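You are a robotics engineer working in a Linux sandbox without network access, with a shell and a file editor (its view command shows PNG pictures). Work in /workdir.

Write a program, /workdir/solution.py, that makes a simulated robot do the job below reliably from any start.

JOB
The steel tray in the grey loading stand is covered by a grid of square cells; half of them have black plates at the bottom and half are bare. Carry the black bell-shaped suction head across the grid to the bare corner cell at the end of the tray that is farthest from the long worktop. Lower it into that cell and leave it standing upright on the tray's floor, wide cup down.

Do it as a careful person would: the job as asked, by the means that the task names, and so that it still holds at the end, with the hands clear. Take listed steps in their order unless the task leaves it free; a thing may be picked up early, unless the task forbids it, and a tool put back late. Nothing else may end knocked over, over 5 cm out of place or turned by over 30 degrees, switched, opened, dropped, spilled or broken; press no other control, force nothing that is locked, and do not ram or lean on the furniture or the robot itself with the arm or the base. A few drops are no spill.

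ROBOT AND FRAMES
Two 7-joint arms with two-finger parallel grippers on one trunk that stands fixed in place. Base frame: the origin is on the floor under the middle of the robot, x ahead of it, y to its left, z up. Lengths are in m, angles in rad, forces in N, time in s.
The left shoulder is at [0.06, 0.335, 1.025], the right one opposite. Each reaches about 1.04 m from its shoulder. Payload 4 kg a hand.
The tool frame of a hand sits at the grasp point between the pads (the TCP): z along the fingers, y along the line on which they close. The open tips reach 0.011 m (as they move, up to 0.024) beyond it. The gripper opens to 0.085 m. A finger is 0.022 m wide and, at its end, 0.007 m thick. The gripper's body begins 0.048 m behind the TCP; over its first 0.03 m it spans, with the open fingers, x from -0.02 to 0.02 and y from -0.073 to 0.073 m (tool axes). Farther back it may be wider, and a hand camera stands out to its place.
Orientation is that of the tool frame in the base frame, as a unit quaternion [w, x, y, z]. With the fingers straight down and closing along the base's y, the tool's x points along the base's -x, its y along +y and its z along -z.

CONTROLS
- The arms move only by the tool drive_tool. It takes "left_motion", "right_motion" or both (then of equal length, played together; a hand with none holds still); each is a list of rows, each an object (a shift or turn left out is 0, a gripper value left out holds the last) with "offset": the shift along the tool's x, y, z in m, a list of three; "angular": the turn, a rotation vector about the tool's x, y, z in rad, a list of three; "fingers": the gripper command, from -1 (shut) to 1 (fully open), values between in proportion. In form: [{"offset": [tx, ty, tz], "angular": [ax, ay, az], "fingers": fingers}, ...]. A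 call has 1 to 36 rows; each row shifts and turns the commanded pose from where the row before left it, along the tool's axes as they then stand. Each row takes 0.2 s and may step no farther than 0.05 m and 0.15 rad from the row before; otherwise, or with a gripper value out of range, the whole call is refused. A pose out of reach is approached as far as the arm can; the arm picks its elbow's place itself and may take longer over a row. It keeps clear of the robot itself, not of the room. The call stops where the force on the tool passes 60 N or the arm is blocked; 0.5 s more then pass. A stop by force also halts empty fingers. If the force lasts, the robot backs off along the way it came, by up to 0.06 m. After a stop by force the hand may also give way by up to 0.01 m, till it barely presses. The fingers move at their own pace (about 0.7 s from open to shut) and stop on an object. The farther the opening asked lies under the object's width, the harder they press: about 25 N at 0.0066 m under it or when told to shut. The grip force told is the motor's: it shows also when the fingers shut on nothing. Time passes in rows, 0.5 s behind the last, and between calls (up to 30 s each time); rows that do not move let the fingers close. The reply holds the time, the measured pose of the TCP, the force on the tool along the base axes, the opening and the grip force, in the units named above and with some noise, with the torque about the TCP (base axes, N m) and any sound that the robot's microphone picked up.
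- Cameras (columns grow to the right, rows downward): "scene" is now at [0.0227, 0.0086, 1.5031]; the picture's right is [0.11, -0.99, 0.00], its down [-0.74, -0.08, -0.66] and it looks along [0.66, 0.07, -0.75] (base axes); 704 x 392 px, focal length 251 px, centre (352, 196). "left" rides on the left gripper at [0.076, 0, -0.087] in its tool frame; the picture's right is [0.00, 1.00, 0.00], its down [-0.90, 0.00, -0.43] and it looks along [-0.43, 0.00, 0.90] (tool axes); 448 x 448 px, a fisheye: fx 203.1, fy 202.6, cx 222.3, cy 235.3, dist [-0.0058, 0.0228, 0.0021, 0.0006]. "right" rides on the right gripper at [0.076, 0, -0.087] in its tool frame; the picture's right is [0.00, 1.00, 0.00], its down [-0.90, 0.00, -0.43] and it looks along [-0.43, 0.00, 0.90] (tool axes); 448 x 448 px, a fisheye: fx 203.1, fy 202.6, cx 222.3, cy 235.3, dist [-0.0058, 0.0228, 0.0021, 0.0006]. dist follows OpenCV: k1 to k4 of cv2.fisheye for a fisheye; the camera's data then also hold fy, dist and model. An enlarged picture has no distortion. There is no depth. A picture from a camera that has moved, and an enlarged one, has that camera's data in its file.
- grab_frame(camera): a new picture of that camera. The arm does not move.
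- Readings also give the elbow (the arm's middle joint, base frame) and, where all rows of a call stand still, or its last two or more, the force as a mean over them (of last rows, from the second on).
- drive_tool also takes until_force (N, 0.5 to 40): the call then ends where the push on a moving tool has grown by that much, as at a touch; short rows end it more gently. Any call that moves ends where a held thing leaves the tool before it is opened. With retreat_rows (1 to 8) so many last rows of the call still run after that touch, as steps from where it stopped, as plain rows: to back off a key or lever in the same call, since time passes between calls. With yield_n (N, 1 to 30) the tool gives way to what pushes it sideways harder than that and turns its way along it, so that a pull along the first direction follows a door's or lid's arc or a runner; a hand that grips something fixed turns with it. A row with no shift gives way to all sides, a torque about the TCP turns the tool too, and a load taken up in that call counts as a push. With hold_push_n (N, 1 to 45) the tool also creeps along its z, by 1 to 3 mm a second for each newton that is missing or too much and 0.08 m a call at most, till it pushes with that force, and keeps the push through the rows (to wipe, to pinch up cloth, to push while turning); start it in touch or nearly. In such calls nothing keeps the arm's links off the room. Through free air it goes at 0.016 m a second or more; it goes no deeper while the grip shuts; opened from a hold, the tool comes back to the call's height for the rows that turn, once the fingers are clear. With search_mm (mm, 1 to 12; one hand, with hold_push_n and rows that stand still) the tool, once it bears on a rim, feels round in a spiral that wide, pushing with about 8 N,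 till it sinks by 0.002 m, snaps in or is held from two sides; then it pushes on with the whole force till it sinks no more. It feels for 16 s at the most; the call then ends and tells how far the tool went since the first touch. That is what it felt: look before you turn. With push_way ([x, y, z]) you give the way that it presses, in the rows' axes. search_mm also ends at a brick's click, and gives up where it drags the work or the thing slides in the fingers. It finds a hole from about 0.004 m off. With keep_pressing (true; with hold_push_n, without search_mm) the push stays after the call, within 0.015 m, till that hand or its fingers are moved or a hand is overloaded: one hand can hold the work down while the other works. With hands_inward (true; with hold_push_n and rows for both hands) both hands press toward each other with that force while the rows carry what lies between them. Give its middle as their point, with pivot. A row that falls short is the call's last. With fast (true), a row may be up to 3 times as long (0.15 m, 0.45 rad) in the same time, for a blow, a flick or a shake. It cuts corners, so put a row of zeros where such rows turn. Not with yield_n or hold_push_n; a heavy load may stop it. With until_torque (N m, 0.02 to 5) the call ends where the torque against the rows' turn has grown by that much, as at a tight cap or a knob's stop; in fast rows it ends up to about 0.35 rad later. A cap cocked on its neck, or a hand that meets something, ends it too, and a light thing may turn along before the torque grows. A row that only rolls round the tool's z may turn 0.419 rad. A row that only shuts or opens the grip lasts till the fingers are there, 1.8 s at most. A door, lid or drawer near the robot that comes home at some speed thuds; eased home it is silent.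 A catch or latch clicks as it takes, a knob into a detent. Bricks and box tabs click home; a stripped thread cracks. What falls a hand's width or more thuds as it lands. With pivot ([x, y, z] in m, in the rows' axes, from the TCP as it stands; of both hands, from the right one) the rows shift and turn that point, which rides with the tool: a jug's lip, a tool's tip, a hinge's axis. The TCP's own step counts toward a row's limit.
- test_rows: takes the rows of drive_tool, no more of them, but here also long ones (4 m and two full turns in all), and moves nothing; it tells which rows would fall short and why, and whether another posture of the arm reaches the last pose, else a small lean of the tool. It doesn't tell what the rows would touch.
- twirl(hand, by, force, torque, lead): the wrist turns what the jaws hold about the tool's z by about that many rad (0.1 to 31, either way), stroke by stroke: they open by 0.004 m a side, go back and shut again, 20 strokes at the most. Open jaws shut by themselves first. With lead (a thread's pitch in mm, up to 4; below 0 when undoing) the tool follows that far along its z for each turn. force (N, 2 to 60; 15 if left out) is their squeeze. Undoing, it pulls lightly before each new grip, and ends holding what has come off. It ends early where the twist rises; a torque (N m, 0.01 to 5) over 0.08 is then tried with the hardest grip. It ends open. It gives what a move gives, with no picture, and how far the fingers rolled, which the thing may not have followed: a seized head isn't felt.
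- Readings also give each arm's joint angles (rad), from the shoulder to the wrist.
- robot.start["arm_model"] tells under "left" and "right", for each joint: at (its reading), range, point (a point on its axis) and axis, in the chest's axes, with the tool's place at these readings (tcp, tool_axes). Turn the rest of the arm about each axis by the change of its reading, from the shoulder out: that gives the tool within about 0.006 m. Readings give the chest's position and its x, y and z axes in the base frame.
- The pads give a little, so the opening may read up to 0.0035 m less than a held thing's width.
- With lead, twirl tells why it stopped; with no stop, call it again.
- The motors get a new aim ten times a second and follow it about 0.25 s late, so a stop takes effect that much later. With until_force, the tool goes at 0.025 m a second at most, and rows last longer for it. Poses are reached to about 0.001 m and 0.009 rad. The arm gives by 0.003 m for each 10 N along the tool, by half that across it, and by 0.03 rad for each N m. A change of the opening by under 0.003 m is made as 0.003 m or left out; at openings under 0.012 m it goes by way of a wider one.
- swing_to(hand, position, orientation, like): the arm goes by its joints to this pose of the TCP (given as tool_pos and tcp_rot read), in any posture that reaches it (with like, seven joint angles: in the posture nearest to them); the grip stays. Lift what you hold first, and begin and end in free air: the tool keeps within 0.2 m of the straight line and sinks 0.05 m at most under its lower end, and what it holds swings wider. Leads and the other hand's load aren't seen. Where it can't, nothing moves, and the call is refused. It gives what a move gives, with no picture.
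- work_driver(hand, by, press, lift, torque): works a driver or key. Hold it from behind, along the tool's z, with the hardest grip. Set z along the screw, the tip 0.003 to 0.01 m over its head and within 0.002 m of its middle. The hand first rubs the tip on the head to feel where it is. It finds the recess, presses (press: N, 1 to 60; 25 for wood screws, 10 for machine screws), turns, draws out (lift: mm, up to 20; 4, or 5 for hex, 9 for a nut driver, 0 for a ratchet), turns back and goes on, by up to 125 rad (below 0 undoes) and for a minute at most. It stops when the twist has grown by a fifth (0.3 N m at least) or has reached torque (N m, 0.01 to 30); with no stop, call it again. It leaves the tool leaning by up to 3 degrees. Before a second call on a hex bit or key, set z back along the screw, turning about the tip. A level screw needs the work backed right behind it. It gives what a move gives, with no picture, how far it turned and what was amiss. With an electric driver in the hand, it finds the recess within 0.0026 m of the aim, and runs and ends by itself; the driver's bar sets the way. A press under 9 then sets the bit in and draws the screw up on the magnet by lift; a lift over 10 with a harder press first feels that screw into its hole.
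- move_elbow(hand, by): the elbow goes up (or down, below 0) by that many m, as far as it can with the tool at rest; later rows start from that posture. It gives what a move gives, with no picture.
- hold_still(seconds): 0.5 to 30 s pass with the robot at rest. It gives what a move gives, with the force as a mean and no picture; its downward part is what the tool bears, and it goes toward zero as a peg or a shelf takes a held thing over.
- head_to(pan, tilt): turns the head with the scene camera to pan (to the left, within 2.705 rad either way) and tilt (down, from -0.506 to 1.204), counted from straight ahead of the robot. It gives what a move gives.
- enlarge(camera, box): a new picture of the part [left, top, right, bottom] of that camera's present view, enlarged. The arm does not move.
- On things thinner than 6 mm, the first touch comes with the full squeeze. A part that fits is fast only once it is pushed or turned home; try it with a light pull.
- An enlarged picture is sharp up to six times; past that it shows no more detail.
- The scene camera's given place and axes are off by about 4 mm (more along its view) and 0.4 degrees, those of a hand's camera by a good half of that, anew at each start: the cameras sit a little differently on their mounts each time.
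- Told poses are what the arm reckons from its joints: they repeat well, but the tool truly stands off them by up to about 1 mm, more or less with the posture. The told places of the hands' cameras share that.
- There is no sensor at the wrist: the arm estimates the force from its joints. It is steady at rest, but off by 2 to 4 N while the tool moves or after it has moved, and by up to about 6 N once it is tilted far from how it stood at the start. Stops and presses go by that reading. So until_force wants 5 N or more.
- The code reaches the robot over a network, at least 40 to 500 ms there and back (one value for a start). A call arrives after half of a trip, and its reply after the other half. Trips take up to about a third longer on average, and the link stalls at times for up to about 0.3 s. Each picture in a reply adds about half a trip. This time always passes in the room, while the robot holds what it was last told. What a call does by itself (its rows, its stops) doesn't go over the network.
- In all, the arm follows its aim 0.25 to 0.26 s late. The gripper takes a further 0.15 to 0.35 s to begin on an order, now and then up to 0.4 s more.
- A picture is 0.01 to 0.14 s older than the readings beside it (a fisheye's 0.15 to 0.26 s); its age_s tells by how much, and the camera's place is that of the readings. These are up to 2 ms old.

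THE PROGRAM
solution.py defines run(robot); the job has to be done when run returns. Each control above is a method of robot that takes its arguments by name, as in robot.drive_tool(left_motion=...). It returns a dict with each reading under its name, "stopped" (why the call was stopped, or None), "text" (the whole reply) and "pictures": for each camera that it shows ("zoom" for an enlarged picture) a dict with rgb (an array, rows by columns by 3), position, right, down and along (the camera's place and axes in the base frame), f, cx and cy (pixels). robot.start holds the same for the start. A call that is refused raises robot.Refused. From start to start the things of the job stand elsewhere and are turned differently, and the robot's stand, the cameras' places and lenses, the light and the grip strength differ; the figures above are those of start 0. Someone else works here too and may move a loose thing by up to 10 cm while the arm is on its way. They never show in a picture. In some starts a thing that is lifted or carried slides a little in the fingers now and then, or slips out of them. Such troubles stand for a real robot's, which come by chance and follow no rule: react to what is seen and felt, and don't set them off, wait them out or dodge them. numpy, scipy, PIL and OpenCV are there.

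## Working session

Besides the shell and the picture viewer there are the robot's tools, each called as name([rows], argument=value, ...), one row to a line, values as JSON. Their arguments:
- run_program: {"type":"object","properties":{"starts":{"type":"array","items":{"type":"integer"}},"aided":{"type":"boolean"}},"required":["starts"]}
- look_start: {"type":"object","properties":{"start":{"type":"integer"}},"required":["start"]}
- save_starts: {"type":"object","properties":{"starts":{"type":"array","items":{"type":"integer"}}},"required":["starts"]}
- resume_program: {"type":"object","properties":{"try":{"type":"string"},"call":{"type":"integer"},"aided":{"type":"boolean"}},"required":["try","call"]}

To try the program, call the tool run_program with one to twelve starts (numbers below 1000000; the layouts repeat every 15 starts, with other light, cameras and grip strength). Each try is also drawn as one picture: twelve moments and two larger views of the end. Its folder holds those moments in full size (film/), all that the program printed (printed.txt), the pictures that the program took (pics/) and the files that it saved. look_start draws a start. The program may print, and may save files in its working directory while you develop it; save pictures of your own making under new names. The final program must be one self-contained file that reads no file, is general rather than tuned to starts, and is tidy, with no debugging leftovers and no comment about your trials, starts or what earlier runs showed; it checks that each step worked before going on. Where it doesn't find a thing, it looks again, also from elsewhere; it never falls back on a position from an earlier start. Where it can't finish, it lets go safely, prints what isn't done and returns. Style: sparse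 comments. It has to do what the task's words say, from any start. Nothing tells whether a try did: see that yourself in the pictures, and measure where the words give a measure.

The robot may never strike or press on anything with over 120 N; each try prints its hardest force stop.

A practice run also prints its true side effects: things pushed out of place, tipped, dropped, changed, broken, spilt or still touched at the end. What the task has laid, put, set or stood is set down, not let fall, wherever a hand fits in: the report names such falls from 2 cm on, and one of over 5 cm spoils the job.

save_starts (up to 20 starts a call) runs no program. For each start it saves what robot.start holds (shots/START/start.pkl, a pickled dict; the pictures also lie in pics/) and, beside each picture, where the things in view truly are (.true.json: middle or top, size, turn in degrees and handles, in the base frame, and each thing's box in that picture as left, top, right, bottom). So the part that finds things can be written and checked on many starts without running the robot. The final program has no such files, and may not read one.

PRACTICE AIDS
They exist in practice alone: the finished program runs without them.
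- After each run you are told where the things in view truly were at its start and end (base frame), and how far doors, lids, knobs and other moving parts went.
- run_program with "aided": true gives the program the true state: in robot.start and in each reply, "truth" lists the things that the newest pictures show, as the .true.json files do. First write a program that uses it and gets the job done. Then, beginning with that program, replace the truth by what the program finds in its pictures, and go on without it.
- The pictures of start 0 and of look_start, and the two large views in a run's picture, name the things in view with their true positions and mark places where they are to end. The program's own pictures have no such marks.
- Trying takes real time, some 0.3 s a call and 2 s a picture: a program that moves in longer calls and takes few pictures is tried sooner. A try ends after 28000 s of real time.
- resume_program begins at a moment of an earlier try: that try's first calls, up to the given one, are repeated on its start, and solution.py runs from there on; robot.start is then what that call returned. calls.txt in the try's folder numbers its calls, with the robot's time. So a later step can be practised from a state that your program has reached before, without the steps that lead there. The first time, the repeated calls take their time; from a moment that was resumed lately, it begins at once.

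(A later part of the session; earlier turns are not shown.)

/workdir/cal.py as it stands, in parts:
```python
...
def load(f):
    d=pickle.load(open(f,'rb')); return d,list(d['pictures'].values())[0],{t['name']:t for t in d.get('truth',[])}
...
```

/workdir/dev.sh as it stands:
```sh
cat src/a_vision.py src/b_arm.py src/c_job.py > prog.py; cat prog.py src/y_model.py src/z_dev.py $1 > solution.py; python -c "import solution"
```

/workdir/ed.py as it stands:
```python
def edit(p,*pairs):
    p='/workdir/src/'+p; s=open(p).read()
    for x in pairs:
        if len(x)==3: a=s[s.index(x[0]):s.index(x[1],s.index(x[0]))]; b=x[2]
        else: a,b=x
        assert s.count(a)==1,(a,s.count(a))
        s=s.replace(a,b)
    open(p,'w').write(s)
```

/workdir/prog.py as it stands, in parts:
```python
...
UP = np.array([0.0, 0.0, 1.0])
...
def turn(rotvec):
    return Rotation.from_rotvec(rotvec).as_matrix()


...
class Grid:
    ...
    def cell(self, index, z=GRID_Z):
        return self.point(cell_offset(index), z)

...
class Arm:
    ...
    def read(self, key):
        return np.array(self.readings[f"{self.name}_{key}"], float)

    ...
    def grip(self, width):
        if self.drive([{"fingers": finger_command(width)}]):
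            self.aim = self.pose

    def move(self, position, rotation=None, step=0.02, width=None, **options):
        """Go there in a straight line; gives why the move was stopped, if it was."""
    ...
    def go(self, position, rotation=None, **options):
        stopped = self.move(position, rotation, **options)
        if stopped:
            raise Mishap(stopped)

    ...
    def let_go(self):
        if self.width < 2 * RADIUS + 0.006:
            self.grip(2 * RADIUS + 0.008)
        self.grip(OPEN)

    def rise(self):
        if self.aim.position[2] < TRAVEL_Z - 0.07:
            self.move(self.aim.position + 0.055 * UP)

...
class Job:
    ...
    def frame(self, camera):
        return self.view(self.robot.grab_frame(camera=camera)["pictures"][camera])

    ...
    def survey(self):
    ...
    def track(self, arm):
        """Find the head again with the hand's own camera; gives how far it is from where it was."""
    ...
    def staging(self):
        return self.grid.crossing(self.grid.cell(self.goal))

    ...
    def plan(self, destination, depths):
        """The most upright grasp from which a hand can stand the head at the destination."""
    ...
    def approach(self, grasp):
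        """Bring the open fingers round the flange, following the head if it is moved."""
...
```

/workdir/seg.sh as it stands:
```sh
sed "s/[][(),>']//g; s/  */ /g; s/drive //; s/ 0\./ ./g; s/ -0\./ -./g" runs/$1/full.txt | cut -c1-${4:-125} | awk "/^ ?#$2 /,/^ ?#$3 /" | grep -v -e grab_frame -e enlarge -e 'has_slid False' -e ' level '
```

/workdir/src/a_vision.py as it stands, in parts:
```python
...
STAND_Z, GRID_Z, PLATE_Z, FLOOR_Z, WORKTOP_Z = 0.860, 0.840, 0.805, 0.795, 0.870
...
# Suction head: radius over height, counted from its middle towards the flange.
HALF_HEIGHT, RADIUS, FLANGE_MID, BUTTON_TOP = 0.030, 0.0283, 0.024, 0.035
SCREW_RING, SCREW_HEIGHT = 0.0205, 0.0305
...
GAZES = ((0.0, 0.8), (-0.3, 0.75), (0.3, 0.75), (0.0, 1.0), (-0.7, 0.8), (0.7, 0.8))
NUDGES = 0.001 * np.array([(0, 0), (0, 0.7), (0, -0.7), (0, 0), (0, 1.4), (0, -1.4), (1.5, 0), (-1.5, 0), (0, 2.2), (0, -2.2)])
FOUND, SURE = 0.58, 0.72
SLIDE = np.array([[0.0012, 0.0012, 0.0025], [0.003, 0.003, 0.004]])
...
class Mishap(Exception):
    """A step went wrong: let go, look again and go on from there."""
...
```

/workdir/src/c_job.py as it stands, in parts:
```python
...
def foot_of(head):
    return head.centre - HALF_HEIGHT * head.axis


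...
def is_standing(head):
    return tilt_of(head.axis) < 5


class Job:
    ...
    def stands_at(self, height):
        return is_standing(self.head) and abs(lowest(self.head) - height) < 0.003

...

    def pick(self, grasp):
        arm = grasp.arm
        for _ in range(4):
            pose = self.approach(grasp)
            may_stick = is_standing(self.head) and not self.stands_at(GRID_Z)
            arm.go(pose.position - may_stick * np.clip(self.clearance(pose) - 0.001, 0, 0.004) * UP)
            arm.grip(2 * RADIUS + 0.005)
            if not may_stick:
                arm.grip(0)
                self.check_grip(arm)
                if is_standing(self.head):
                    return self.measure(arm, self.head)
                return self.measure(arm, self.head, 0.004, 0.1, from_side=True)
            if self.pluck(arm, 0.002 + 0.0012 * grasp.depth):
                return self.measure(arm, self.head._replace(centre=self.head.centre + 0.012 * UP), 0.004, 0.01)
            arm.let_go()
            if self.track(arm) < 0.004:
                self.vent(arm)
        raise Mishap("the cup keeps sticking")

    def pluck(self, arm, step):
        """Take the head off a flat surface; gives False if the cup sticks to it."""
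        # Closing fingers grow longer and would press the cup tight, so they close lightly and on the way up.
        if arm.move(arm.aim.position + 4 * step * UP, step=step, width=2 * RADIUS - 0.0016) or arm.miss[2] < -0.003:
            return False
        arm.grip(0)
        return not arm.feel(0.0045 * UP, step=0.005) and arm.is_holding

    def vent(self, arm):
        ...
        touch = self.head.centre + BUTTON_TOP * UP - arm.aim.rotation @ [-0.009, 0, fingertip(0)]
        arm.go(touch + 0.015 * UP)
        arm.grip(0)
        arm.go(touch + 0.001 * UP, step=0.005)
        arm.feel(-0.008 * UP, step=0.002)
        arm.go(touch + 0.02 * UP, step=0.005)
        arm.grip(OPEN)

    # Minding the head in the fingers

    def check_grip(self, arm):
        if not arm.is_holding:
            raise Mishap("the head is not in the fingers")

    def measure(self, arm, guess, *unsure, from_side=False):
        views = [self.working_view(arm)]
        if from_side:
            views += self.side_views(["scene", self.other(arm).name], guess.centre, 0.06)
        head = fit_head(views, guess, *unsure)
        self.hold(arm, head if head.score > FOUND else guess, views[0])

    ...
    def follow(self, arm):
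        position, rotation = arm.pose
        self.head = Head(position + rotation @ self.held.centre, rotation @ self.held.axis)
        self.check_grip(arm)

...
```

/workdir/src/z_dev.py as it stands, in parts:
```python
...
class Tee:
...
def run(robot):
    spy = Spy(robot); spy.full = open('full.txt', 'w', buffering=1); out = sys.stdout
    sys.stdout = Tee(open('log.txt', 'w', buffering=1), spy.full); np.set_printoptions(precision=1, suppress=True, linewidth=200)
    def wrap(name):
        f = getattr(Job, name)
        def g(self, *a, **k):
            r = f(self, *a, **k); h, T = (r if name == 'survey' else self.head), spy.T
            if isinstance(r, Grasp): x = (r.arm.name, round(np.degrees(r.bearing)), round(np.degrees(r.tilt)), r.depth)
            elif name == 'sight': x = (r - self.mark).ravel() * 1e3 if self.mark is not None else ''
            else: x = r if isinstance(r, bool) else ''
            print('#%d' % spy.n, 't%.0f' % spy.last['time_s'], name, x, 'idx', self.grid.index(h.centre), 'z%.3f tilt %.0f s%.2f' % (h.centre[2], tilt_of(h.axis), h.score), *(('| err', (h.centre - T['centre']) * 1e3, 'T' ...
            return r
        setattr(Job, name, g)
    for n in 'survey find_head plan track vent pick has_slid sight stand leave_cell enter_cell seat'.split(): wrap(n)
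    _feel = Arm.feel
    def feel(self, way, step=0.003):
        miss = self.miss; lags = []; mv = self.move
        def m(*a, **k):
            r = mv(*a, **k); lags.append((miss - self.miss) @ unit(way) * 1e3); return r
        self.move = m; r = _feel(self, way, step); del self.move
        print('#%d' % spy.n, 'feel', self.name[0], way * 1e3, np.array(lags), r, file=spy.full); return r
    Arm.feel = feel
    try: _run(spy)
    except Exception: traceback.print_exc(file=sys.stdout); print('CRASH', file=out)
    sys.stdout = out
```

```bash
cd /workdir && for i in 1 2 3 4 5 6; do echo "--- e$i"; cat e$i.py | cut -c1-220; done
```

```text
--- e1
def run(robot):
    x=X(robot); G=x.goal(); H=np.array(x.T()['centre']); L='left'
    x.swing('right',G+[-0.17,-0.17,0.15],lean(np.radians(45),np.radians(65)))
    th=np.radians(40); az=np.arctan2(H[1]-0.335,H[0]-0.06)+np.radians(0 if H[0]>0.6 else 35)
    Rp=lean(az,th)
    x.swing(L,H+[0,0,0.15],Rp); x.mv(L,H+[0,0,0.07]); x.wait(3); x.look(L)
    H=np.array(x.T()['centre']); P=H+[0,0,0.024]+0.002*Rp[:,2]
    x.mv(L,P+[0,0,0.045]); x.mv(L,P); x.log('at')
    x.grip(L,0.062); x.log('pre'); x.grip(L,0); x.log('shut')
    x.mv(L,P+[0,0,0.004]); x.log('lift')
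    x.mv(L,P+[0,0,0.015]); x.log('lift')
    Q1=np.r_[G[:2],P[2]+0.015]; P1=P+[0,0,0.015]; az2=np.radians(-45)
    for f in np.arange(1,9)/8:
        x.mv(L,P1+(Q1-P1)*f,lean(az+(az2-az)*f,th)); x.log('carry')
        if x.last['left_gripper_width']<0.05: x.look(L); return
    for i in range(6): x.wait(2); x.log('wait')
    x.mv(L,Q1+[0,0,0.07]); x.log('up')
    x.zoom('right',np.array(x.T()['centre']),45,'side')
    x.mv(L,Q1+[0,0,-0.02]); x.log('dn')
    x.zoom('right',np.array(x.T()['centre']),60,'side2')
--- e2
def run(robot):
    x=X(robot); G=x.goal(); H=np.array(x.T()['centre']); L='left'
    x.mv('right',[0.4,-0.4,1.12])
    th=np.radians(12); az=np.arctan2(H[1]-0.335,H[0]-0.06)
    Rp=lean(az,th); U=hdir(np.pi/4)
    def tcp(H): return H+[0,0,0.03-0.0105]-0.020*Rp[:,2]
    x.swing(L,H+[0,0,0.15],Rp); x.mv(L,H+[0,0,0.07]); x.wait(3); x.look(L)
    def pick(pre,light):
        H=np.array(x.T()['centre']); P=tcp(H)
        x.mv(L,P+[0,0,0.025]); x.mv(L,P); 
        x.grip(L,pre); x.log('pre'); x.grip(L,light); x.log('light')
        x.mv(L,P+[0,0,0.003],step=0.002); x.log('lift')
        x.grip(L,0); x.log('shut')
        return H,P,x.T()['centre'][2]>0.8912
    def vent():
        H=np.array(x.T()['centre']); P=tcp(H)
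        x.mv(L,P); x.grip(L,0.075); x.mv(L,P+[0,0,0.035]); x.grip(L,0)
        B=H+[0,0,0.035]-0.024*Rp[:,2]
        x.mv(L,B+[0,0,0.006])
        for d in (0.002,0,-0.002,-0.003,-0.004): x.mv(L,B+[0,0,d]); x.log('vent%g'%d)
        x.mv(L,B+[0,0,0.015]); x.grip(L,0.075)
    for pre,light in ((0.059,0.0555),(0.075,0.055),(0.059,0.054)):
        H,P,ok=pick(pre,light)
        if not ok:
            print('STUCK'); x.wait(20); x.log('waited'); vent(); continue
        x.mv(L,P+[0,0,0.015]); d=U*(-0.2 if (H-G)@U>0.12 else 0.2)
        for f in (0.5,1,0.5,0):
            x.mv(L,P+[0,0,0.015]+d*f,step=0.02); x.log('carry')
            if x.last['left_gripper_width']<0.05: print('LOST'); x.look(L); return
        dz=x.T()['centre'][2]-0.89
        x.mv(L,x.cmd[L][0]-[0,0,dz-0.002]); x.grip(L,0.075); x.log('put')
    H,P,ok=pick(0.059,0.0555); x.mv(L,P-[0,0,0.002]); x.log('push'); x.mv(L,P+[0,0,0.003]); x.log('pull'); x.wait(25); x.log('waited'); vent(); print('FREE',pick(0.059,0.0555)[2])
--- e3
def run(robot):
    x=X(robot); x.mv('right',[0.4,-0.4,1.12]); x.look('scene'); G=x.goal(); H=np.array(x.T()['centre']); L='left'
    th=np.radians(12); az=np.arctan2(H[1]-0.335,H[0]-0.06)
    Rp=lean(az,th); U=hdir(np.pi/4)
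    def tcp(H,depth): return H+[0,0,0.03-depth]-0.020*Rp[:,2]
    x.swing(L,H+[0,0,0.15],Rp); x.mv(L,H+[0,0,0.07]); x.wait(3); x.look(L)
    def pick(depth):
        H=np.array(x.T()['centre']); P=tcp(H,depth)
        x.mv(L,tcp(H,-0.012)); x.mv(L,P); 
        x.grip(L,0.0545); x.log('light')
        x.mv(L,P+[0,0,0.003],step=0.002); x.log('lift')
        x.grip(L,0); x.log('shut')
        return H,P,x.T()['centre'][2]>0.8912
    def vent(P):
        H=np.array(x.T()['centre'])
        x.mv(L,P); x.grip(L,0.075); x.mv(L,tcp(H,-0.025)); x.grip(L,0)
        B=H+[0,0,0.035]-0.024*Rp[:,2]
        x.mv(L,B+[0,0,0.006]); x.mv(L,B+[0,0,-0.0035],step=0.003); x.log('vent')
        x.mv(L,B+[0,0,0.015]); x.grip(L,0.075)
    for depth in (0.033,0.033,0.033,0.011,0.011,0.011):
        for i in range(3):
            H,P,ok=pick(depth)
            if ok: break
            print('STUCK'); vent(P)
        x.mv(L,P+[0,0,0.025]); d=U*(-0.2 if (H-G)@U>0.12 else 0.2)
        for f in (0.25,0.5,1,0.5,0):
            x.mv(L,P+[0,0,0.025]+d*f,step=0.02); x.log('carry')
            if x.last['left_gripper_width']<0.05: print('LOST'); x.look(L); return
        dz=x.T()['centre'][2]-0.89
        x.mv(L,x.cmd[L][0]-[0,0,dz-0.002]); x.grip(L,0.075); x.log('put')
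--- e4
def run(robot):
    x=X(robot); L='left'; Rr='right'
    x.mv(Rr,[0.35,-0.45,1.15]); x.mv(L,[0.35,0.55,1.2]); x.last.update(robot.head_to(pan=0.0,tilt=0.8)); x.look('scene','sc'); G=x.goal(); H=np.array(x.T()['centre'])
    x.last.update(robot.enlarge(camera='scene',box=[176,110,528,306])); pickle.dump(x.last,open('scz.pkl','wb'))
    U=hdir(np.pi/4); V=hdir(-np.pi/4)
    th=np.radians(42); az=np.arctan2(H[1]-0.335,H[0]-0.06)+np.radians(0 if H[0]>0.6 else 35)
    Rp=lean(az,th)
    def z(h,name,half=62): x.zoom(h,np.array(x.T()['centre'])+[0,0,0.02],half,name)
    x.swing(L,H+[0,0,0.15],Rp); z(L,'a1'); x.mv(L,H+[0,0,0.07]); x.wait(3); z(L,'a2')
    for k in range(4):
        H=np.array(x.T()['centre']); P=H+[0,0,0.015]-0.001*hdir(az)
        x.mv(L,P+[0,0,0.055]); x.mv(L,P-[0,0,0.003]); x.grip(L,0.060); x.log('pre')
        x.mv(L,P+[0,0,0.006],step=0.0015,fingers=0.0545/0.0425-1); x.log('rise')
        if x.T()['centre'][2]>0.8912: break
        print('STUCK')
        x.mv(L,P); x.grip(L,0.075); x.mv(L,P+[0,0,0.06]); x.grip(L,0)
        B=H+[0,0,0.035]-0.024*Rp[:,2]+0.011*Rp[:,0]
        x.mv(L,B+[0,0,0.006]); x.mv(L,B+[0,0,-0.0035],step=0.003); x.log('vent')
        x.mv(L,B+[0,0,0.015]); x.grip(L,0.085)
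    x.grip(L,0); x.log('shut'); x.mv(L,P+[0,0,0.010]); z(L,'h1',75)
    Rg=lean(-np.pi/4,th); C=G+0.033*U-0.0327*V; C[2]=0.84
    off=x.pose(L)[0][2]-x.T()['centre'][2]+0.03
    i=np.clip(np.round((H-C)@U/0.066),0,3)
    for n,Q in enumerate((C+i*0.066*U-0.196*V+0.03*UP,C+i*0.066*U-0.13*V+0.01*UP,C+i*0.066*U+0.01*UP,C+0.01*UP)):
        x.mv(L,Q+off*UP,Rg,step=0.02); x.log('carry'); z(L,'c%d'%n,75)
    x.mv(L,x.cmd[L][0]-0.015*UP,step=0.003,until_force=5); x.log('stand'); x.grip(L,0.085); x.mv(L,x.cmd[L][0]+0.06*UP); x.log('left'); z(L,'s1')
    x.mv(L,G-0.2*V+0.05*U+0.2*UP,lean(-np.pi/4,np.radians(55)))
    az=np.arctan2(G[1]+0.335,G[0]-0.06); Rs=lean(az,np.radians(14))
    H=np.array(x.T()['centre']); P=H+[0,0,0.03-0.011]-0.020*Rs[:,2]
    x.swing(Rr,P+[-0.05,0,0.1],Rs,[-0.5,1,-0.5,1,0.3,1,0]); z(Rr,'r1'); x.mv(Rr,P+0.03*UP); z(Rr,'r2'); x.mv(Rr,P); x.grip(Rr,0.062); x.grip(Rr,0); x.log('rshut',Rr); z(Rr,'r3',75)
    x.mv(Rr,P+0.004*UP); x.log('rlift',Rr)
    Q=P+(G-H)*[1,1,0]
    x.mv(Rr,Q+0.004*UP,step=0.015); x.log('over',Rr); z(Rr,'r4',75); z(Rr,'r4b',110); z(L,'l4',50)
    for d in (0.002*U,-0.002*U,0.002*V,-0.002*V,0.001*U,-0.001*U,0.001*V,-0.001*V,0*U):
        x.mv(Rr,Q+0.003*UP+d); e=x.pose(Rr)[0]-Q; x.mv(Rr,Q-0.003*UP+d,step=0.002); f=x.pose(Rr)[0]-Q
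        print('try',np.round(1e3*np.array([e@U,e@V,f@U,f@V,f[2]]),1),x.T()['tilt'],x.last['right_contact_force']); x.mv(Rr,Q+0.003*UP+d)
    z(Rr,'r5',75); z(L,'l5',50)
    x.mv(Rr,Q-0.047*UP,step=0.004,until_force=5); x.log('in',Rr); z(Rr,'r6',75); z(L,'l6',50)
    x.grip(Rr,0.07); x.mv(Rr,Q+0.02*UP); z(Rr,'r7')
--- e5
def _run(robot):
    j=Job(robot); j.head=j.survey(); g=j.plan(j.grid.cell(j.staging()),[1]); a=g.arm
    def H(): return Head(np.array(robot.T['centre']),UP,1)
    p=grasp_pose(H(),*g[1:]); R=p.rotation; a.swing(Pose(p.position+0.13*UP,R)); a.go(p.position+0.05*UP); j.frame(a.name); robot.hold_still(seconds=3)
    for rep in range(4):
      for name,off,pre,step,n,w in [('A',0,.0606,.0015,6,.0546),('B',.002,.0606,.0015,6,.0546),('C',0,.0606,.005,3,.0546),('D',.002,.064,.005,3,.0546),('E',0,.0595,.0015,6,.0553),('F',.002,.064,.003,4,.055),('G',0,.0606,
        h=H(); a.go(grasp_pose(h,*g[1:]).position+0.06*UP); a.grip(0)
        touch=h.centre+BUTTON_TOP*UP-R@[-0.009,0,0.024]
        a.go(touch+0.002*UP); a.go(touch-0.004*UP,step=0.003); a.go(touch+0.015*UP,step=0.005); a.grip(OPEN)
        s=grasp_pose(H(),*g[1:]).position-0.002*UP+off*(-1)**rep*R[:,1]
        a.go(s); a.grip(pre); st=a.move(s+step*n*UP,step=step,width=w); z=H().centre[2]
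        print(name,'OK' if z>0.8925 else 'STUCK',z,round((a.aim.position-a.pose.position)[2]*1e3,1),a.read('grasp_force'),a.width,bool(st))
        if z>0.8925: a.grip(0); a.move(a.aim.position-(z-0.889)*UP-off*(-1)**rep*R[:,1],step=0.004)
        else: a.move(s+0.003*UP)
        a.grip(0.075)
--- e6

def _run(robot):
    job = Job(robot); arm = job.arms[1]
    r = robot.hold_still(seconds=0.5); print(r['text'][:900])
    arm.move(arm.aim.position - 0.012 * UP); print(arm.readings['text'][:900])
    v = job.close_up('scene', arm.pose.position, 0.25); w = job.close_up('left', arm.pose.position, 0.25)
    cv2.imwrite('x.png', np.hstack([cv2.resize(a.rgb[..., ::-1], (500, 500)) for a in (v, w)]))
```

```bash
cd /workdir && cat e5.py | sed -n 6p; grep -l -e STUCK runs/*/printed.txt runs/*/log.txt 2>/dev/null | tr '\n' ' '; echo; for d in runs/011_start* runs/010_start* runs/012_start*; do f=$d/log.txt; [ -f $f ] || f=$d/printed.txt; if grep -q '^A ' $f; then echo == $d; grep -E '^[A-H] ' $f | sort | awk '{printf "%s:%s ", $1, ($2=="OK"?"ok":"X")}'; echo; fi; done
```

```text
      for name,off,pre,step,n,w in [('A',0,.0606,.0015,6,.0546),('B',.002,.0606,.0015,6,.0546),('C',0,.0606,.005,3,.0546),('D',.002,.064,.005,3,.0546),('E',0,.0595,.0015,6,.0553),('F',.002,.064,.003,4,.055),('G',0,.0606,.003,4,.055)]:
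runs/008_start28/log.txt runs/008_start29/log.txt runs/008_start32/log.txt runs/008_start33/log.txt runs/008_start34/log.txt runs/009_start0/log.txt runs/009_start19/log.txt runs/010_start28/log.txt runs/012_start1/log.txt runs/012_start6/log.txt runs/012_start8/log.txt 
== runs/012_start1
A:ok A:ok A:X A:X B:ok B:ok B:X B:X C:ok C:ok C:ok C:ok D:ok D:ok D:ok D:X E:ok E:ok E:ok E:X F:ok F:ok F:ok F:ok G:ok G:ok G:ok G:ok 
== runs/012_start6
A:ok A:ok A:X B:X B:X B:X C:ok C:ok C:ok D:ok D:X E:ok E:X F:ok F:ok G:ok G:ok 
== runs/012_start8
A:ok A:ok A:ok A:X B:ok B:ok B:X B:X C:ok C:ok C:ok C:ok D:ok D:ok D:ok D:ok E:ok E:ok E:ok E:ok F:ok F:ok F:ok F:ok G:ok G:ok G:ok G:ok 
```

```bash
cd /workdir && grep -l waited runs/*/printed.txt | tr '\n' ' '; for f in $(grep -l waited runs/*/printed.txt | head -3); do echo == $f; grep -B6 -A6 -m1 waited $f | cut -c1-200; done; python - <<'E'
import json,glob
f=sorted(glob.glob('shots/6/pics/*.true.json'))
for p in f:
    d=json.load(open(p))
    L=d if isinstance(d,list) else d.get('things',d)
    for t in L:
        if 'suction' in str(t) or 'vent' in str(t): print(p,t)
E
```

```text
shots/6/pics/000_left.true.json {'name': 'suction head', 'centre': [0.671, 0.291, 0.89], 'size': [0.057, 0.057, 0.06], 'yaw': 14.0, 'tilt': 0, 'foot_top_z': [0.86, 0.92], 'box': [259, 284, 291, 321]}
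shots/6/pics/000_left.true.json {'name': 'vent button', 'centre': [0.671, 0.291, 0.922], 'handles': [[0.671, 0.291, 0.925]], 'moves': 'slides', 'axis': [0.0, 0.0, -1.0], 'now': -0.0, 'shut_open': [0.0, 0.003]}
shots/6/pics/000_right.true.json {'name': 'suction head', 'centre': [0.671, 0.291, 0.89], 'size': [0.057, 0.057, 0.06], 'yaw': 14.0, 'tilt': 0, 'foot_top_z': [0.86, 0.92], 'box': [372, 275, 405, 311]}
shots/6/pics/000_right.true.json {'name': 'vent button', 'centre': [0.671, 0.291, 0.922], 'handles': [[0.671, 0.291, 0.925]], 'moves': 'slides', 'axis': [0.0, 0.0, -1.0], 'now': -0.0, 'shut_open': [0.0, 0.003], 'box': [392, 297, 397, 303]}
shots/6/pics/000_scene.true.json {'name': 'suction head', 'centre': [0.671, 0.291, 0.89], 'size': [0.057, 0.057, 0.06], 'yaw': 14.0, 'tilt': 0, 'foot_top_z': [0.86, 0.92], 'box': [201, 131, 230, 162]}
shots/6/pics/000_scene.true.json {'name': 'vent button', 'centre': [0.671, 0.291, 0.922], 'handles': [[0.671, 0.291, 0.925]], 'moves': 'slides', 'axis': [0.0, 0.0, -1.0], 'now': -0.0, 'shut_open': [0.0, 0.003]}
```

```bash
cd /workdir && cat > e8.py <<'E'

def _run(robot):
    j=Job(robot); j.head=j.survey(); g=j.plan(j.grid.cell(j.staging()),[1]); a=g.arm
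    key=int(robot.start['pictures']['scene']['rgb'].sum())
    def log(s): print(s, 't%.0f'%robot.last['time_s'], 'F', a.read('contact_force'), 'M', a.read('ft_torque')*10, 'miss', a.miss*1e3, 'w', a.width, robot.T['centre'], robot.T['tilt'], (a.readings['stopped'] or '')[:40])
    def seal():
        a.let_go(); j.track(a); p=j.approach(g); a.go(p.position-0.003*UP); a.grip(0); a.move(a.aim.position-0.002*UP); a.move(a.aim.position+0.002*UP); log('sealed'); return a.aim
    def free(): return robot.T['centre'][2]>0.893 or robot.T['tilt']>4
    def back(p): a.move(*p, step=0.004)
    print('tilt', np.degrees(g.tilt))
    p=j.approach(g); y=p.rotation[:,1]; log('before')
    for k in (0.012,0.015,0.018,0.021): a.move(p.position+k*y, step=0.003); log('nudge%g'%k)
    a.move(p.position)
    p=seal()
    for k in range(1,9):
        a.move(p.position+0.002*k*UP); log('pull%d'%k)
        if free() or a.read('contact_force')[2]<-40: break
    back(p); p=seal(); y=p.rotation[:,1]; x=np.cross(y,UP); piv=np.array(robot.T['centre'])-0.03*UP+0.028*y
    for k in range(1,9):
        R=turn(-0.03*k*x); a.move(piv+R@(p.position-piv), R@p.rotation); log('peel%d'%k)
        if free() or abs(a.read('contact_force')).max()>40: break
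    back(p); p=seal()
    for k in range(1,7):
        a.move(p.position+0.002*k*y); log('slide%d'%k)
        if abs(a.read('contact_force')).max()>35: break
    back(p); p=seal(); a.move(p.position+0.004*UP)
    for k in range(6):
        j.readings.update(robot.hold_still(seconds=15)); j.frame(a.name); log('wait%d'%k)
        if robot.T['centre'][2]>0.891: break
    back(p); a.let_go(); a.rise()
E
sh dev.sh e8.py
```

```text
(no output)
```

run_program(starts=[20,23], aided=true)

```text
start 20: the program ran to its end; ended at 157 s after 85 calls; force stops 0; side effects: none; picture: runs/020_start20/film.png
truly, at the start (base frame, m): suction head middle [0.742, 0.366, 0.89], turned -16.0 degrees; first outer open grid cell top [0.764, -0.153, 0.795], turned 135.0 degrees; loading stand middle [0.782, 0.001, 0.43], turned 135.0 degrees; disc deburrer plug middle [0.321, 0.467, 0.912], turned 135.0 degrees; disc deburrer cord middle [0.357, 0.524, 0.896]; black nest plate middle [0.697, 0.009, 0.8], turned 135.0 degrees; abrasive disc middle [0.245, 0.599, 0.961], turned to 0.0 degrees (shut 0.0, open 360.0); vent button middle [0.742, 0.366, 0.922], slid to -0.0 (shut 0.0, open 0.003)
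truly, at the end (base frame, m): suction head middle [0.741, 0.366, 0.89], turned -16.0 degrees; first outer open grid cell top [0.764, -0.153, 0.795], turned 135.0 degrees; loading stand middle [0.782, 0.001, 0.43], turned 135.0 degrees; vent button middle [0.741, 0.366, 0.923], slid to -0.0 (shut 0.0, open 0.003); square cover plate middle [0.697, 0.544, 0.871], turned 136.0 degrees; black nest plate middle [0.837, 0.148, 0.8], turned 135.0 degrees; square cover plate middle [0.622, 0.617, 0.871], turned 131.0 degrees; sliding carrier plate middle [0.832, 0.045, 0.826], slid to 0.0 (shut 0.0, open 0.24); steel cell grid middle [0.813, 0.033, 0.817], turned 135.0 degrees; steel parts tray middle [0.814, 0.034, 0.812], turned 135.0 degrees; machined bush middle [0.49, 0.642, 0.902], turned 135.0 degrees; machined bush middle [0.537, 0.689, 0.902], turned 135.0 degrees; black nest plate middle [0.697, 0.009, 0.8], turned 135.0 degrees; finished part carrier middle [0.467, 0.665, 0.876], turned 135.0 degrees; disc deburrer cord middle [0.357, 0.524, 0.896]; disc deburrer plug middle [0.321, 0.467, 0.912], turned 135.0 degrees
truly, parts that move: abrasive disc turns from 0 (shut) to 360 (open) degrees: 0 at the start, 0 to 0 on the way, 0 at the end; vent button slides from 0 (shut) to 3 (open) mm: -0 at the start, -0 to -0 on the way, -0 at the end; sliding carrier plate slides from 0 (shut) to 240 (open) mm: 0 at the start, 0 to 0 on the way, 0 at the end

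start 23: the program ran to its end; ended at 164 s after 87 calls; force stops 0; side effects: none; picture: runs/020_start23/film.png
truly, at the start (base frame, m): suction head middle [0.424, 0.047, 0.89], turned -138.0 degrees; first outer open grid cell top [0.728, -0.188, 0.795], turned 135.0 degrees; loading stand middle [0.746, -0.034, 0.43], turned 135.0 degrees; vent button middle [0.424, 0.047, 0.922], slid to -0.0 (shut 0.0, open 0.003); disc deburrer plug middle [0.286, 0.431, 0.912], turned 135.0 degrees; disc deburrer cord middle [0.321, 0.489, 0.896]; black nest plate middle [0.662, -0.026, 0.8], turned 135.0 degrees
truly, at the end (base frame, m): suction head middle [0.409, 0.034, 0.89], turned -136.0 degrees; first outer open grid cell top [0.728, -0.188, 0.795], turned 135.0 degrees; loading stand middle [0.746, -0.034, 0.43], turned 135.0 degrees; vent button middle [0.409, 0.034, 0.923], slid to -0.0 (shut 0.0, open 0.003); black nest plate middle [0.662, -0.026, 0.8], turned 135.0 degrees; machined bush middle [0.454, 0.606, 0.902], turned 135.0 degrees; disc deburrer plug middle [0.286, 0.431, 0.912], turned 135.0 degrees; disc deburrer cord middle [0.321, 0.489, 0.896]; machined bush middle [0.502, 0.654, 0.902], turned 135.0 degrees; red-ringed short bush middle [0.408, 0.652, 0.902], turned 135.0 degrees; finished part carrier middle [0.431, 0.629, 0.876], turned 135.0 degrees; abrasive disc middle [0.21, 0.564, 0.961], turned to 0.0 degrees (shut 0.0, open 360.0); machined bush middle [0.456, 0.7, 0.902], turned 135.0 degrees; steel cell grid middle [0.777, -0.003, 0.817], turned 135.0 degrees; square cover plate middle [0.688, 0.603, 0.871], turned 131.0 degrees; steel parts tray middle [0.778, -0.001, 0.812], turned 135.0 degrees
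truly, parts that move: vent button slides from 0 (shut) to 3 (open) mm: -0 at the start, -0 to -0 on the way, -0 at the end; abrasive disc turns from 0 (shut) to 360 (open) degrees: 0 at the start, 0 to 0 on the way, 0 at the end; sliding carrier plate slides from 0 (shut) to 240 (open) mm: 0 at the start, 0 to 0 on the way, 0 at the end
```

```bash
cd /workdir && for d in runs/020_*; do echo == $d; grep -v -e '^#' -e GRID $d/log.txt | sed 's/  */ /g; s/[][]//g' | cut -c1-170; done
```

```text
== runs/020_start20
tilt 27.0
before t24 F  0.4 1.6 -0.9 M -3.4 0.2 0.3 miss -0.5 0.1 -1.1 w 0.0852 0.742, 0.366, 0.89 0 
nudge0.012 t26 F  0.8 2.1 -1.5 M -3.8 0.7 0.2 miss -0.2 -0.3 -0.5 w 0.0852 0.742, 0.366, 0.89 0 
nudge0.015 t27 F  0.6 3.7 -1.4 M -4.4 0.9 -0.4 miss -0.3 0.4 -0.4 w 0.0852 0.742, 0.365, 0.89 0 
nudge0.018 t28 F  0.9 5.8 -1.  M -4.1 1.3 -0.3 miss -0.6 2.6 -0.2 w 0.0852 0.742, 0.364, 0.89 1 
nudge0.021 t29 F  1. 7.8 -1.4 M -4.2 1.1 -0.7 miss -0.7 5.1 0.1 w 0.0852 0.742, 0.364, 0.89 1 
sealed t38 F 0.4 0.8 0.3 M -2. -0.7 -0.1 miss -0.4 0.5 0.5 w 0.0564 0.742, 0.365, 0.89 0 
pull1 t39 F  0.6 0.7 -3.4 M -1.8 -1.3 -0.1 miss -0.4 0.5 -1.4 w 0.0564 0.742, 0.365, 0.89 0 
pull2 t40 F  0.7 0.7 -8.1 M -1.9 -1. -0.1 miss -0.4 0.5 -3.1 w 0.0564 0.742, 0.365, 0.89 0 
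pull3 t41 F  -0.4 0.4 -11.3 M -1.9 -0.7 -0.2 miss -0.2 0.6 -5.  w 0.0564 0.742, 0.365, 0.89 0 
pull4 t42 F  -0.6 0.2 -14.1 M -1.8 -0.6 0.  miss -0.1 0.6 -6.9 w 0.0564 0.742, 0.365, 0.891 0 
pull5 t43 F  -0.2 0.4 -16.5 M -2.1 -0.8 -0.1 miss  0. 0.6 -8.9 w 0.0564 0.742, 0.365, 0.891 0 
pull6 t44 F  0.5 0.5 -18.7 M -2.1 -1.4 -0.2 miss  0. 0.6 -10.8 w 0.0564 0.742, 0.365, 0.891 0 
pull7 t45 F  1.3 0.4 -19.6 M -1.9 -1.6 -0.2 miss  -0.1 0.6 -12.8 w 0.0564 0.742, 0.365, 0.891 0 
pull8 t46 F  1.9 0.6 -19.5 M -2. -1.4 -0.2 miss  -0.4 0.6 -14.8 w 0.0564 0.742, 0.365, 0.891 0 
sealed t57 F -1.5 2.2 0.7 M -3.4 -1.9 -1.4 miss -0.3 0.2 0.6 w 0.0564 0.742, 0.365, 0.89 0 
peel1 t58 F -0.4 2.6 -0.5 M -6.6 -1.2 -1.7 miss -0.5 0.6 0.1 w 0.0564 0.742, 0.364, 0.89 1 
peel2 t59 F  0.2 4.7 -2.9 M -9.9 -1.7 -1.8 miss -0.4 1.1 -0.6 w 0.0569 0.742, 0.364, 0.891 2 
peel3 t60 F  0. 2.6 -3.2 M -4. -1.4 -2.  miss -0.6 -0.8 0.8 w 0.0564 0.742, 0.361, 0.893 6 
sealed t71 F -1.1 3.3 -1.  M -1.9 -0.9 -1.5 miss  0. 0.3 -0.2 w 0.0564 0.742, 0.366, 0.89 0 
slide1 t72 F -0.9 4.6 -1.4 M -1.6 -1. -1.4 miss -0.2 2.2 -0.2 w 0.0564 0.742, 0.365, 0.89 0 
slide2 t73 F -1. 6.3 -1.4 M -1.1 -1.1 -1.5 miss -0.3 4. -0.2 w 0.0564 0.742, 0.365, 0.89 0 
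slide3 t74 F -0.9 8. -1.4 M -0.4 -1.1 -1.5 miss -0.4 5.8 -0.1 w 0.0564 0.742, 0.365, 0.89 0 
slide4 t75 F -0.7 10. -1.3 M  0.1 -0.8 -1.7 miss -0.6 7.7 0.  w 0.0564 0.742, 0.365, 0.89 0 
slide5 t76 F -2.4 12.1 -0.5 M  0.2 -0.5 -1.9 miss -0.5 9.5 0.  w 0.0564 0.742, 0.365, 0.89 1 
slide6 t76 F -2.7 13.9 -0.4 M  0.2 -0.6 -1.8 miss -0.7 11.4 0.2 w 0.0564 0.742, 0.365, 0.89 1 
sealed t87 F -0.6 1.3 1.4 M -3.3 1. -1.8 miss -0.6 0.5 0.8 w 0.0564 0.742, 0.366, 0.89 0 
wait0 t104 F -1.1 0.7 -8.9 M -2.8 0.8 -1.8 miss -0.2 0.5 -2.8 w 0.0564 0.742, 0.366, 0.89 1 
wait1 t120 F -0.8 0.9 -8.9 M -2.8 0.9 -1.7 miss -0.2 0.6 -2.7 w 0.0564 0.742, 0.366, 0.89 1 
wait2 t136 F -0.9 0.7 -8.6 M -2.5 1. -1.7 miss -0.2 0.6 -2.7 w 0.0564 0.742, 0.366, 0.89 1 
wait3 t152 F -0.4 1.1 -2.3 M -2.8 0.1 0.2 miss -0.8 0.3 0.1 w 0.0564 0.742, 0.366, 0.893 1 
== runs/020_start23
tilt 12.000000000000002
before t29 F -0.1 -0.3 2.7 M  0. 0.4 -1.2 miss -0.1 -0.3 -0.5 w 0.0853 0.41, 0.03, 0.89 0 
nudge0.012 t31 F -0.1 0.3 0.6 M -1.1 -0.9 -1.  miss -0.3 -0.4 -0.4 w 0.0853 0.41, 0.03, 0.89 0 
nudge0.015 t32 F -0.7 -0.5 0.5 M  1. -1.7 -1.2 miss -0.2 -0.2 -0.1 w 0.0853 0.41, 0.03, 0.89 0 
nudge0.018 t32 F -2.7 1.4 0.8 M  1.4 -1.3 -1.5 miss -1.5 1.4 0.4 w 0.0853 0.411, 0.03, 0.89 1 
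nudge0.021 t33 F -5.1 3.7 0.7 M  1.8 -1.5 -1.3 miss -3.1 3.2 0.7 w 0.0853 0.411, 0.03, 0.89 1 
sealed t41 F  0.7 -2.3 3.7 M  0.7 -3.1 -0.5 miss  0.9 -0.6 1.1 w 0.0563 0.41, 0.03, 0.89 0 
pull1 t41 F  1.4 -1.3 0.5 M  0.3 -3.3 -0.6 miss  0.9 -0.6 -0.9 w 0.0563 0.41, 0.03, 0.89 0 
pull2 t42 F  2.1 -0.4 -2.8 M  0.5 -3.5 -0.6 miss  0.8 -0.7 -2.7 w 0.0563 0.41, 0.03, 0.89 0 
pull3 t43 F  2.9 0.4 -6.3 M  0.7 -2.9 -0.8 miss  0.6 -0.9 -4.5 w 0.0563 0.41, 0.03, 0.89 0 
pull4 t44 F  3.6 0.9 -9.4 M  0.8 -2.8 -0.2 miss -0. -1.5 -6.4 w 0.0563 0.41, 0.03, 0.891 1 
pull5 t44 F  4. 2.4 -12.9 M  0.7 -2.3 -0.4 miss -0.2 -1.7 -8.3 w 0.0563 0.41, 0.029, 0.891 1 
pull6 t45 F  4.6 2.2 -16.2 M  0.6 -2.4 -0.4 miss  -0.3 -1.8 -10.2 w 0.0563 0.41, 0.029, 0.891 1 
pull7 t46 F  5.2 3.1 -19.4 M  0.2 -2.3 -0.3 miss  -0.5 -2. -12.1 w 0.0563 0.41, 0.029, 0.891 2 
pull8 t47 F 0.5 0.4 2.1 M -0.2 0.5 -1.4 miss -0.6 -0.1 0.7 w 0.0563 0.409, 0.031, 0.906 3 
sealed t56 F  1.3 -1.6 2.3 M  2.2 0.5 -0.7 miss  1.2 -0.3 0.6 w 0.0563 0.411, 0.033, 0.89 0 
peel1 t57 F  0.3 -0.4 0.4 M -2.1 -3.6 -1.8 miss  1. -0.1 0.3 w 0.0563 0.411, 0.032, 0.89 1 
peel2 t58 F -0.7 0.8 -0.3 M -4.9 -5.8 -1.6 miss  0.5 0.4 -0.4 w 0.0563 0.412, 0.032, 0.891 2 
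peel3 t58 F  0.9 -1.5 1.8 M  0.7 0.2 -2.2 miss  1. -0.3 0.6 w 0.0563 0.413, 0.031, 0.892 5 
sealed t67 F  1. -0.8 2.3 M  1.9 -0.3 -1.6 miss  0.1 -0.2 0.  w 0.0563 0.41, 0.034, 0.89 0 
slide1 t68 F -1.1 0.9 1.4 M  2.9 0.4 -1.5 miss -1.3 1.2 -0.2 w 0.0563 0.41, 0.034, 0.89 0 
slide2 t69 F -2.7 2.8 1.1 M  2.2 0.6 -2.  miss -2.5 2.5 -0.2 w 0.0563 0.41, 0.033, 0.89 0 
slide3 t70 F -5.9 3.6 3.  M  1.9 0.6 -2.  miss -3.7 3.8 -0.1 w 0.0563 0.41, 0.033, 0.89 0 
slide4 t70 F -7. 6.3 2.3 M  2.2 0. -1.7 miss -5. 5. -0.1 w 0.0563 0.41, 0.033, 0.89 1 
slide5 t71 F -7.9 7.5 2.  M  2.6 0.5 -1.6 miss -6. 6.2 0.4 w 0.0563 0.41, 0.033, 0.89 1 
slide6 t72 F -9.2 9. 2.1 M  2.6 0.8 -1.6 miss -7.3 7.6 0.4 w 0.0563 0.41, 0.033, 0.89 1 
sealed t81 F  1.9 -0.9 2.4 M -0.2 -0.4 -1.  miss  0.5 -0.6 0.7 w 0.0563 0.409, 0.034, 0.89 0 
wait0 t97 F  1.6 -1. -7.7 M -1. -0.5 -0.9 miss  0.4 -0.6 -3.  w 0.0563 0.409, 0.034, 0.89 0 
wait1 t113 F  1.9 -0.7 -8.3 M -0.7 -0.8 -0.9 miss  0.7 -0.3 -2.9 w 0.0563 0.41, 0.034, 0.89 1 
wait2 t129 F  2. -0.5 -8.4 M -0.9 -1. -1.  miss  0.7 -0.3 -2.9 w 0.0563 0.41, 0.034, 0.89 1 
wait3 t144 F  2.3 -0.3 -8.5 M -1. -0.5 -1.  miss  0.7 -0.3 -2.9 w 0.0563 0.41, 0.034, 0.89 1 
wait4 t160 F  1. -0.8 -0.6 M  1.4 1.2 -0.6 miss  0. 0. -0.8 w 0.0563 0.409, 0.035, 0.893 1 
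```

```bash
cd /workdir && grep -n -B40 -A12 'Looking again' runs/019_start6/full.txt | sed "s/[][(),>']//g; s/  */ /g; s/drive //; s/ 0\./ ./g; s/ -0\./ -./g" | grep -v -e grab_frame -e enlarge | cut -d- -f2- | cut -c1-190
```

```text
#36 t52 has_slid False idx .5 2.5 z0.895 tilt 0 s0.00 | err -2. -2.1 1. T 2
 #37 r 4 t 53.6 .682 -.0958 .9093 F -.7 .9 -1.1 w .0551 T .683 -.094 .895 2 
#38 t54 sight .2 -.3 1.7 -1.5 .4 1.3 idx .5 1.5 z0.895 tilt 0 s0.00 | err -1.5 -.8 1. T 2
#38 t54 has_slid False idx .5 1.5 z0.895 tilt 0 s0.00 | err -1.5 -.8 1. T 2
 #39 r 4 t 55.6 .727 -.1446 .9089 F -1.6 .5 -2.2 w .0551 T .727 -.142 .894 6 
#40 t56 sight .4 2.1 1.8 -3.1 -.6 1.7 idx .5 .5 z0.895 tilt 0 s0.00 | err -.5 -1.5 .6 T 6
#42 t56 sight .4 2.1 1.8 -3.7 -1.2 1.7 idx .5 .5 z0.894 tilt 7 s0.88 | err .2 -1.2 -.1 T 6
#42 t56 has_slid True idx .5 .5 z0.894 tilt 7 s0.88 | err .2 -1.2 -.1 T 6
 #43 r 1 t 58.9 .7305 -.1427 .8907 F .0 -.5 -1.7 w .0551 T .729 -.142 .876 2 
#44 t59 sight . . -.1 .2 -.1 -.1 idx .5 .5 z0.876 tilt 1 s0.00 | err .6 -.8 .7 T 2
#44 t59 has_slid False idx .5 .5 z0.876 tilt 1 s0.00 | err .6 -.8 .7 T 2
 #45 r 1 t 60.3 .7294 -.1422 .887 F -.4 .4 -1.2 w .0551 T .729 -.141 .872 2 
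 #46 r 1 t 61.2 .7296 -.1424 .8859 F -.9 -1.8 1.7 w .0551 T .729 -.141 .871 1 
 #47 r 1 t 62.2 .7296 -.1425 .8858 F -2.0 -2.5 6.1 w .0551 T .729 -.142 .871 1 
 #48 r 1 t 63.1 .7295 -.1423 .8858 F 1.3 -1.7 3.2 w .0551 T .729 -.141 .871 1 
#48 feel r -. -. -17.4 -.8 1. 3.8 1.1 True
#48 t63 stand idx .5 .5 z0.876 tilt 1 s0.00 | err .6 -1.8 4.7 T 1
 #49 r 1 t 64.5 .729 -.1421 .8843 F -.7 .3 -.8 w .0651 T .728 -.142 .87 0 
 #50 r 1 t 65.8 .7292 -.1421 .8846 F -.7 .4 -.7 w .0851 T .728 -.142 .87 0 
#53 t66 find_head idx .5 .5 z0.870 tilt 0 s0.92 | err -.3 -.5 . T 0
#53 t66 plan right 16 12 0 idx .5 .5 z0.870 tilt 0 s0.92 | err -.3 -.5 . T 0
 #54 r 4 t 69.3 .726 -.1437 .9092 F -1.1 -.1 -1.0 w .0851 T .728 -.142 .87 0 
#55 t69 track idx .5 .5 z0.870 tilt 0 s0.94 | err .8 -.7 . T 0
 #56 r 1 t 70.8 .7269 -.1434 .9089 F -.5 .9 -1.6 w .0851 T .728 -.142 .87 0 
 #57 r 1 t 72.1 .7269 -.1434 .9088 F -.9 1.0 -1.3 w .0622 T .728 -.142 .87 0 
 #58 r 1 t 73.9 .7268 -.1435 .9092 F -.2 1.3 -2.0 w .0559 T .729 -.143 .87 0 
#59 t74 sight -1.6 -1.5 23.9 10. -24.3 23.8 idx .5 .5 z0.870 tilt 0 s0.92 | err -.4 -.8 . T 0
#59 t74 pick idx .5 .5 z0.870 tilt 0 s0.92 | err -.4 -.8 . T 0
 #60 r 1 t 75.3 .7271 -.1432 .9132 F -.2 -.4 -3.4 w .0559 T .729 -.143 .874 0 
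 #61 r 4 t 77.0 .7284 -.1896 .9141 F 1.7 .3 1.0 w .0533 T .729 -.19 .867 23 
98:Looking again: the head is not in the fingers
 #62 r 1 t 78.4 .7271 -.1883 .9122 F -.2 .9 -.4 w .0651 T .735 -.193 .825 0 
 #63 r 1 t 79.7 .7272 -.1883 .9123 F -.4 1.0 -.4 w .0851 T .735 -.193 .825 0 
#66 t80 find_head idx . -.1 z0.825 tilt 0 s0.92 | err .3 -1.5 . T 0
#66 t80 plan right 12 12 0 idx . -.1 z0.825 tilt 0 s0.92 | err .3 -1.5 . T 0
 #67 r 2 t 82.6 .7327 -.1948 .8936 F -2.1 1.0 -.3 w .0851 T .735 -.193 .825 0 
#68 t83 track idx . -.1 z0.825 tilt 0 s0.92 | err .5 -1.9 . T 0
 #69 r 3 t 85.1 .7341 -.1952 .8641 F -.3 .3 -1.5 w .0851 T .735 -.193 .825 0 
```

```bash
cd /workdir && cp -r src src_vent && python - <<'E'
from ed import edit
edit('c_job.py',("    def pick(self, grasp):","    # Minding the head",'''    def pick(self, grasp):
        arm = grasp.arm
        arm.go(self.approach(grasp).position)
        arm.grip(2 * RADIUS + 0.005)
        arm.grip(0)
        self.check_grip(arm)
        if not is_standing(self.head):
            self.measure(arm, self.head, 0.004, 0.1, from_side=True)
            return
        self.measure(arm, self.head)
        if not self.stands_at(GRID_Z):
            self.peel(arm)

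    def peel(self, arm):
        """Free the cup, which may be sucked to a flat surface, by rocking it on its rim."""
        position, rotation = arm.aim
        inwards = np.copysign(1, (arm.shoulder - position) @ rotation[:, 1]) * rotation[:, 1]
        for side, angle in ((inwards, 0.14), (-inwards, 0.18), (inwards, 0.25)):
            pivot, rock = foot_of(self.head) + RADIUS * side, turn(angle * np.cross(UP, side))
            arm.go(pivot + rock @ (position - pivot) + 0.002 * UP, rock @ rotation, step=0.002)
            stuck = arm.feel(0.006 * UP)
            arm.go(position if stuck else position + 0.008 * UP, rotation, step=0.003)
            if not stuck:
                self.follow(arm)
                return
        raise Mishap("the cup keeps sticking")

'''))
edit('a_vision.py',("HALF_HEIGHT, RADIUS, FLANGE_MID, BUTTON_TOP = 0.030, 0.0283, 0.024, 0.035","HALF_HEIGHT, RADIUS, FLANGE_MID = 0.030, 0.0283, 0.024"),
("NUDGES = 0.001 * np.array([(0, 0), (0, 0.7), (0, -0.7), (0, 0), (0, 1.4), (0, -1.4), (1.5, 0), (-1.5, 0), (0, 2.2), (0, -2.2)])",
"NUDGES = 0.001 * np.array([(0, 0), (0, 0.7), (0, -0.7), (0, 0), (0, 1.4), (0, -1.4),\n                           (1.5, 0), (-1.5, 0), (0, 2.2), (0, -2.2)])"))
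edit('z_dev.py',("track vent pick","track peel pick"))
E
sed -i 's/vents $(grep -c . vent . $d\/log.txt)/stuck $(grep -c "feel . \\[0. 0. 6.\\].*True" $d\/full.txt)/' lg.sh; cat lg.sh; sh dev.sh
```

```text
for d in runs/$1_start*; do echo "== $d $(grep -o ' t [0-9.]* ' $d/full.txt | tail -1) plans $(grep ' plan ' $d/log.txt | sed "s/.*plan ('\(.\)[a-z]*', [-0-9]*, \([0-9]*\), \([0-9.]*\)).*/\1\2\/\3/" | tr '\n' ' ') probes $(grep -c 'feel . \[-*0. -*0. -9.\]' $d/full.txt) stuck $(grep -c "feel . \[0. 0. 6.\].*True" $d/full.txt) slid $(grep -c 'has_slid True' $d/log.txt) grid $(grep -c GRID $d/log.txt)"; grep -e Looking -e 'Not done' -e Error -e 'hand stays' $d/log.txt | cut -c1-110; done
```

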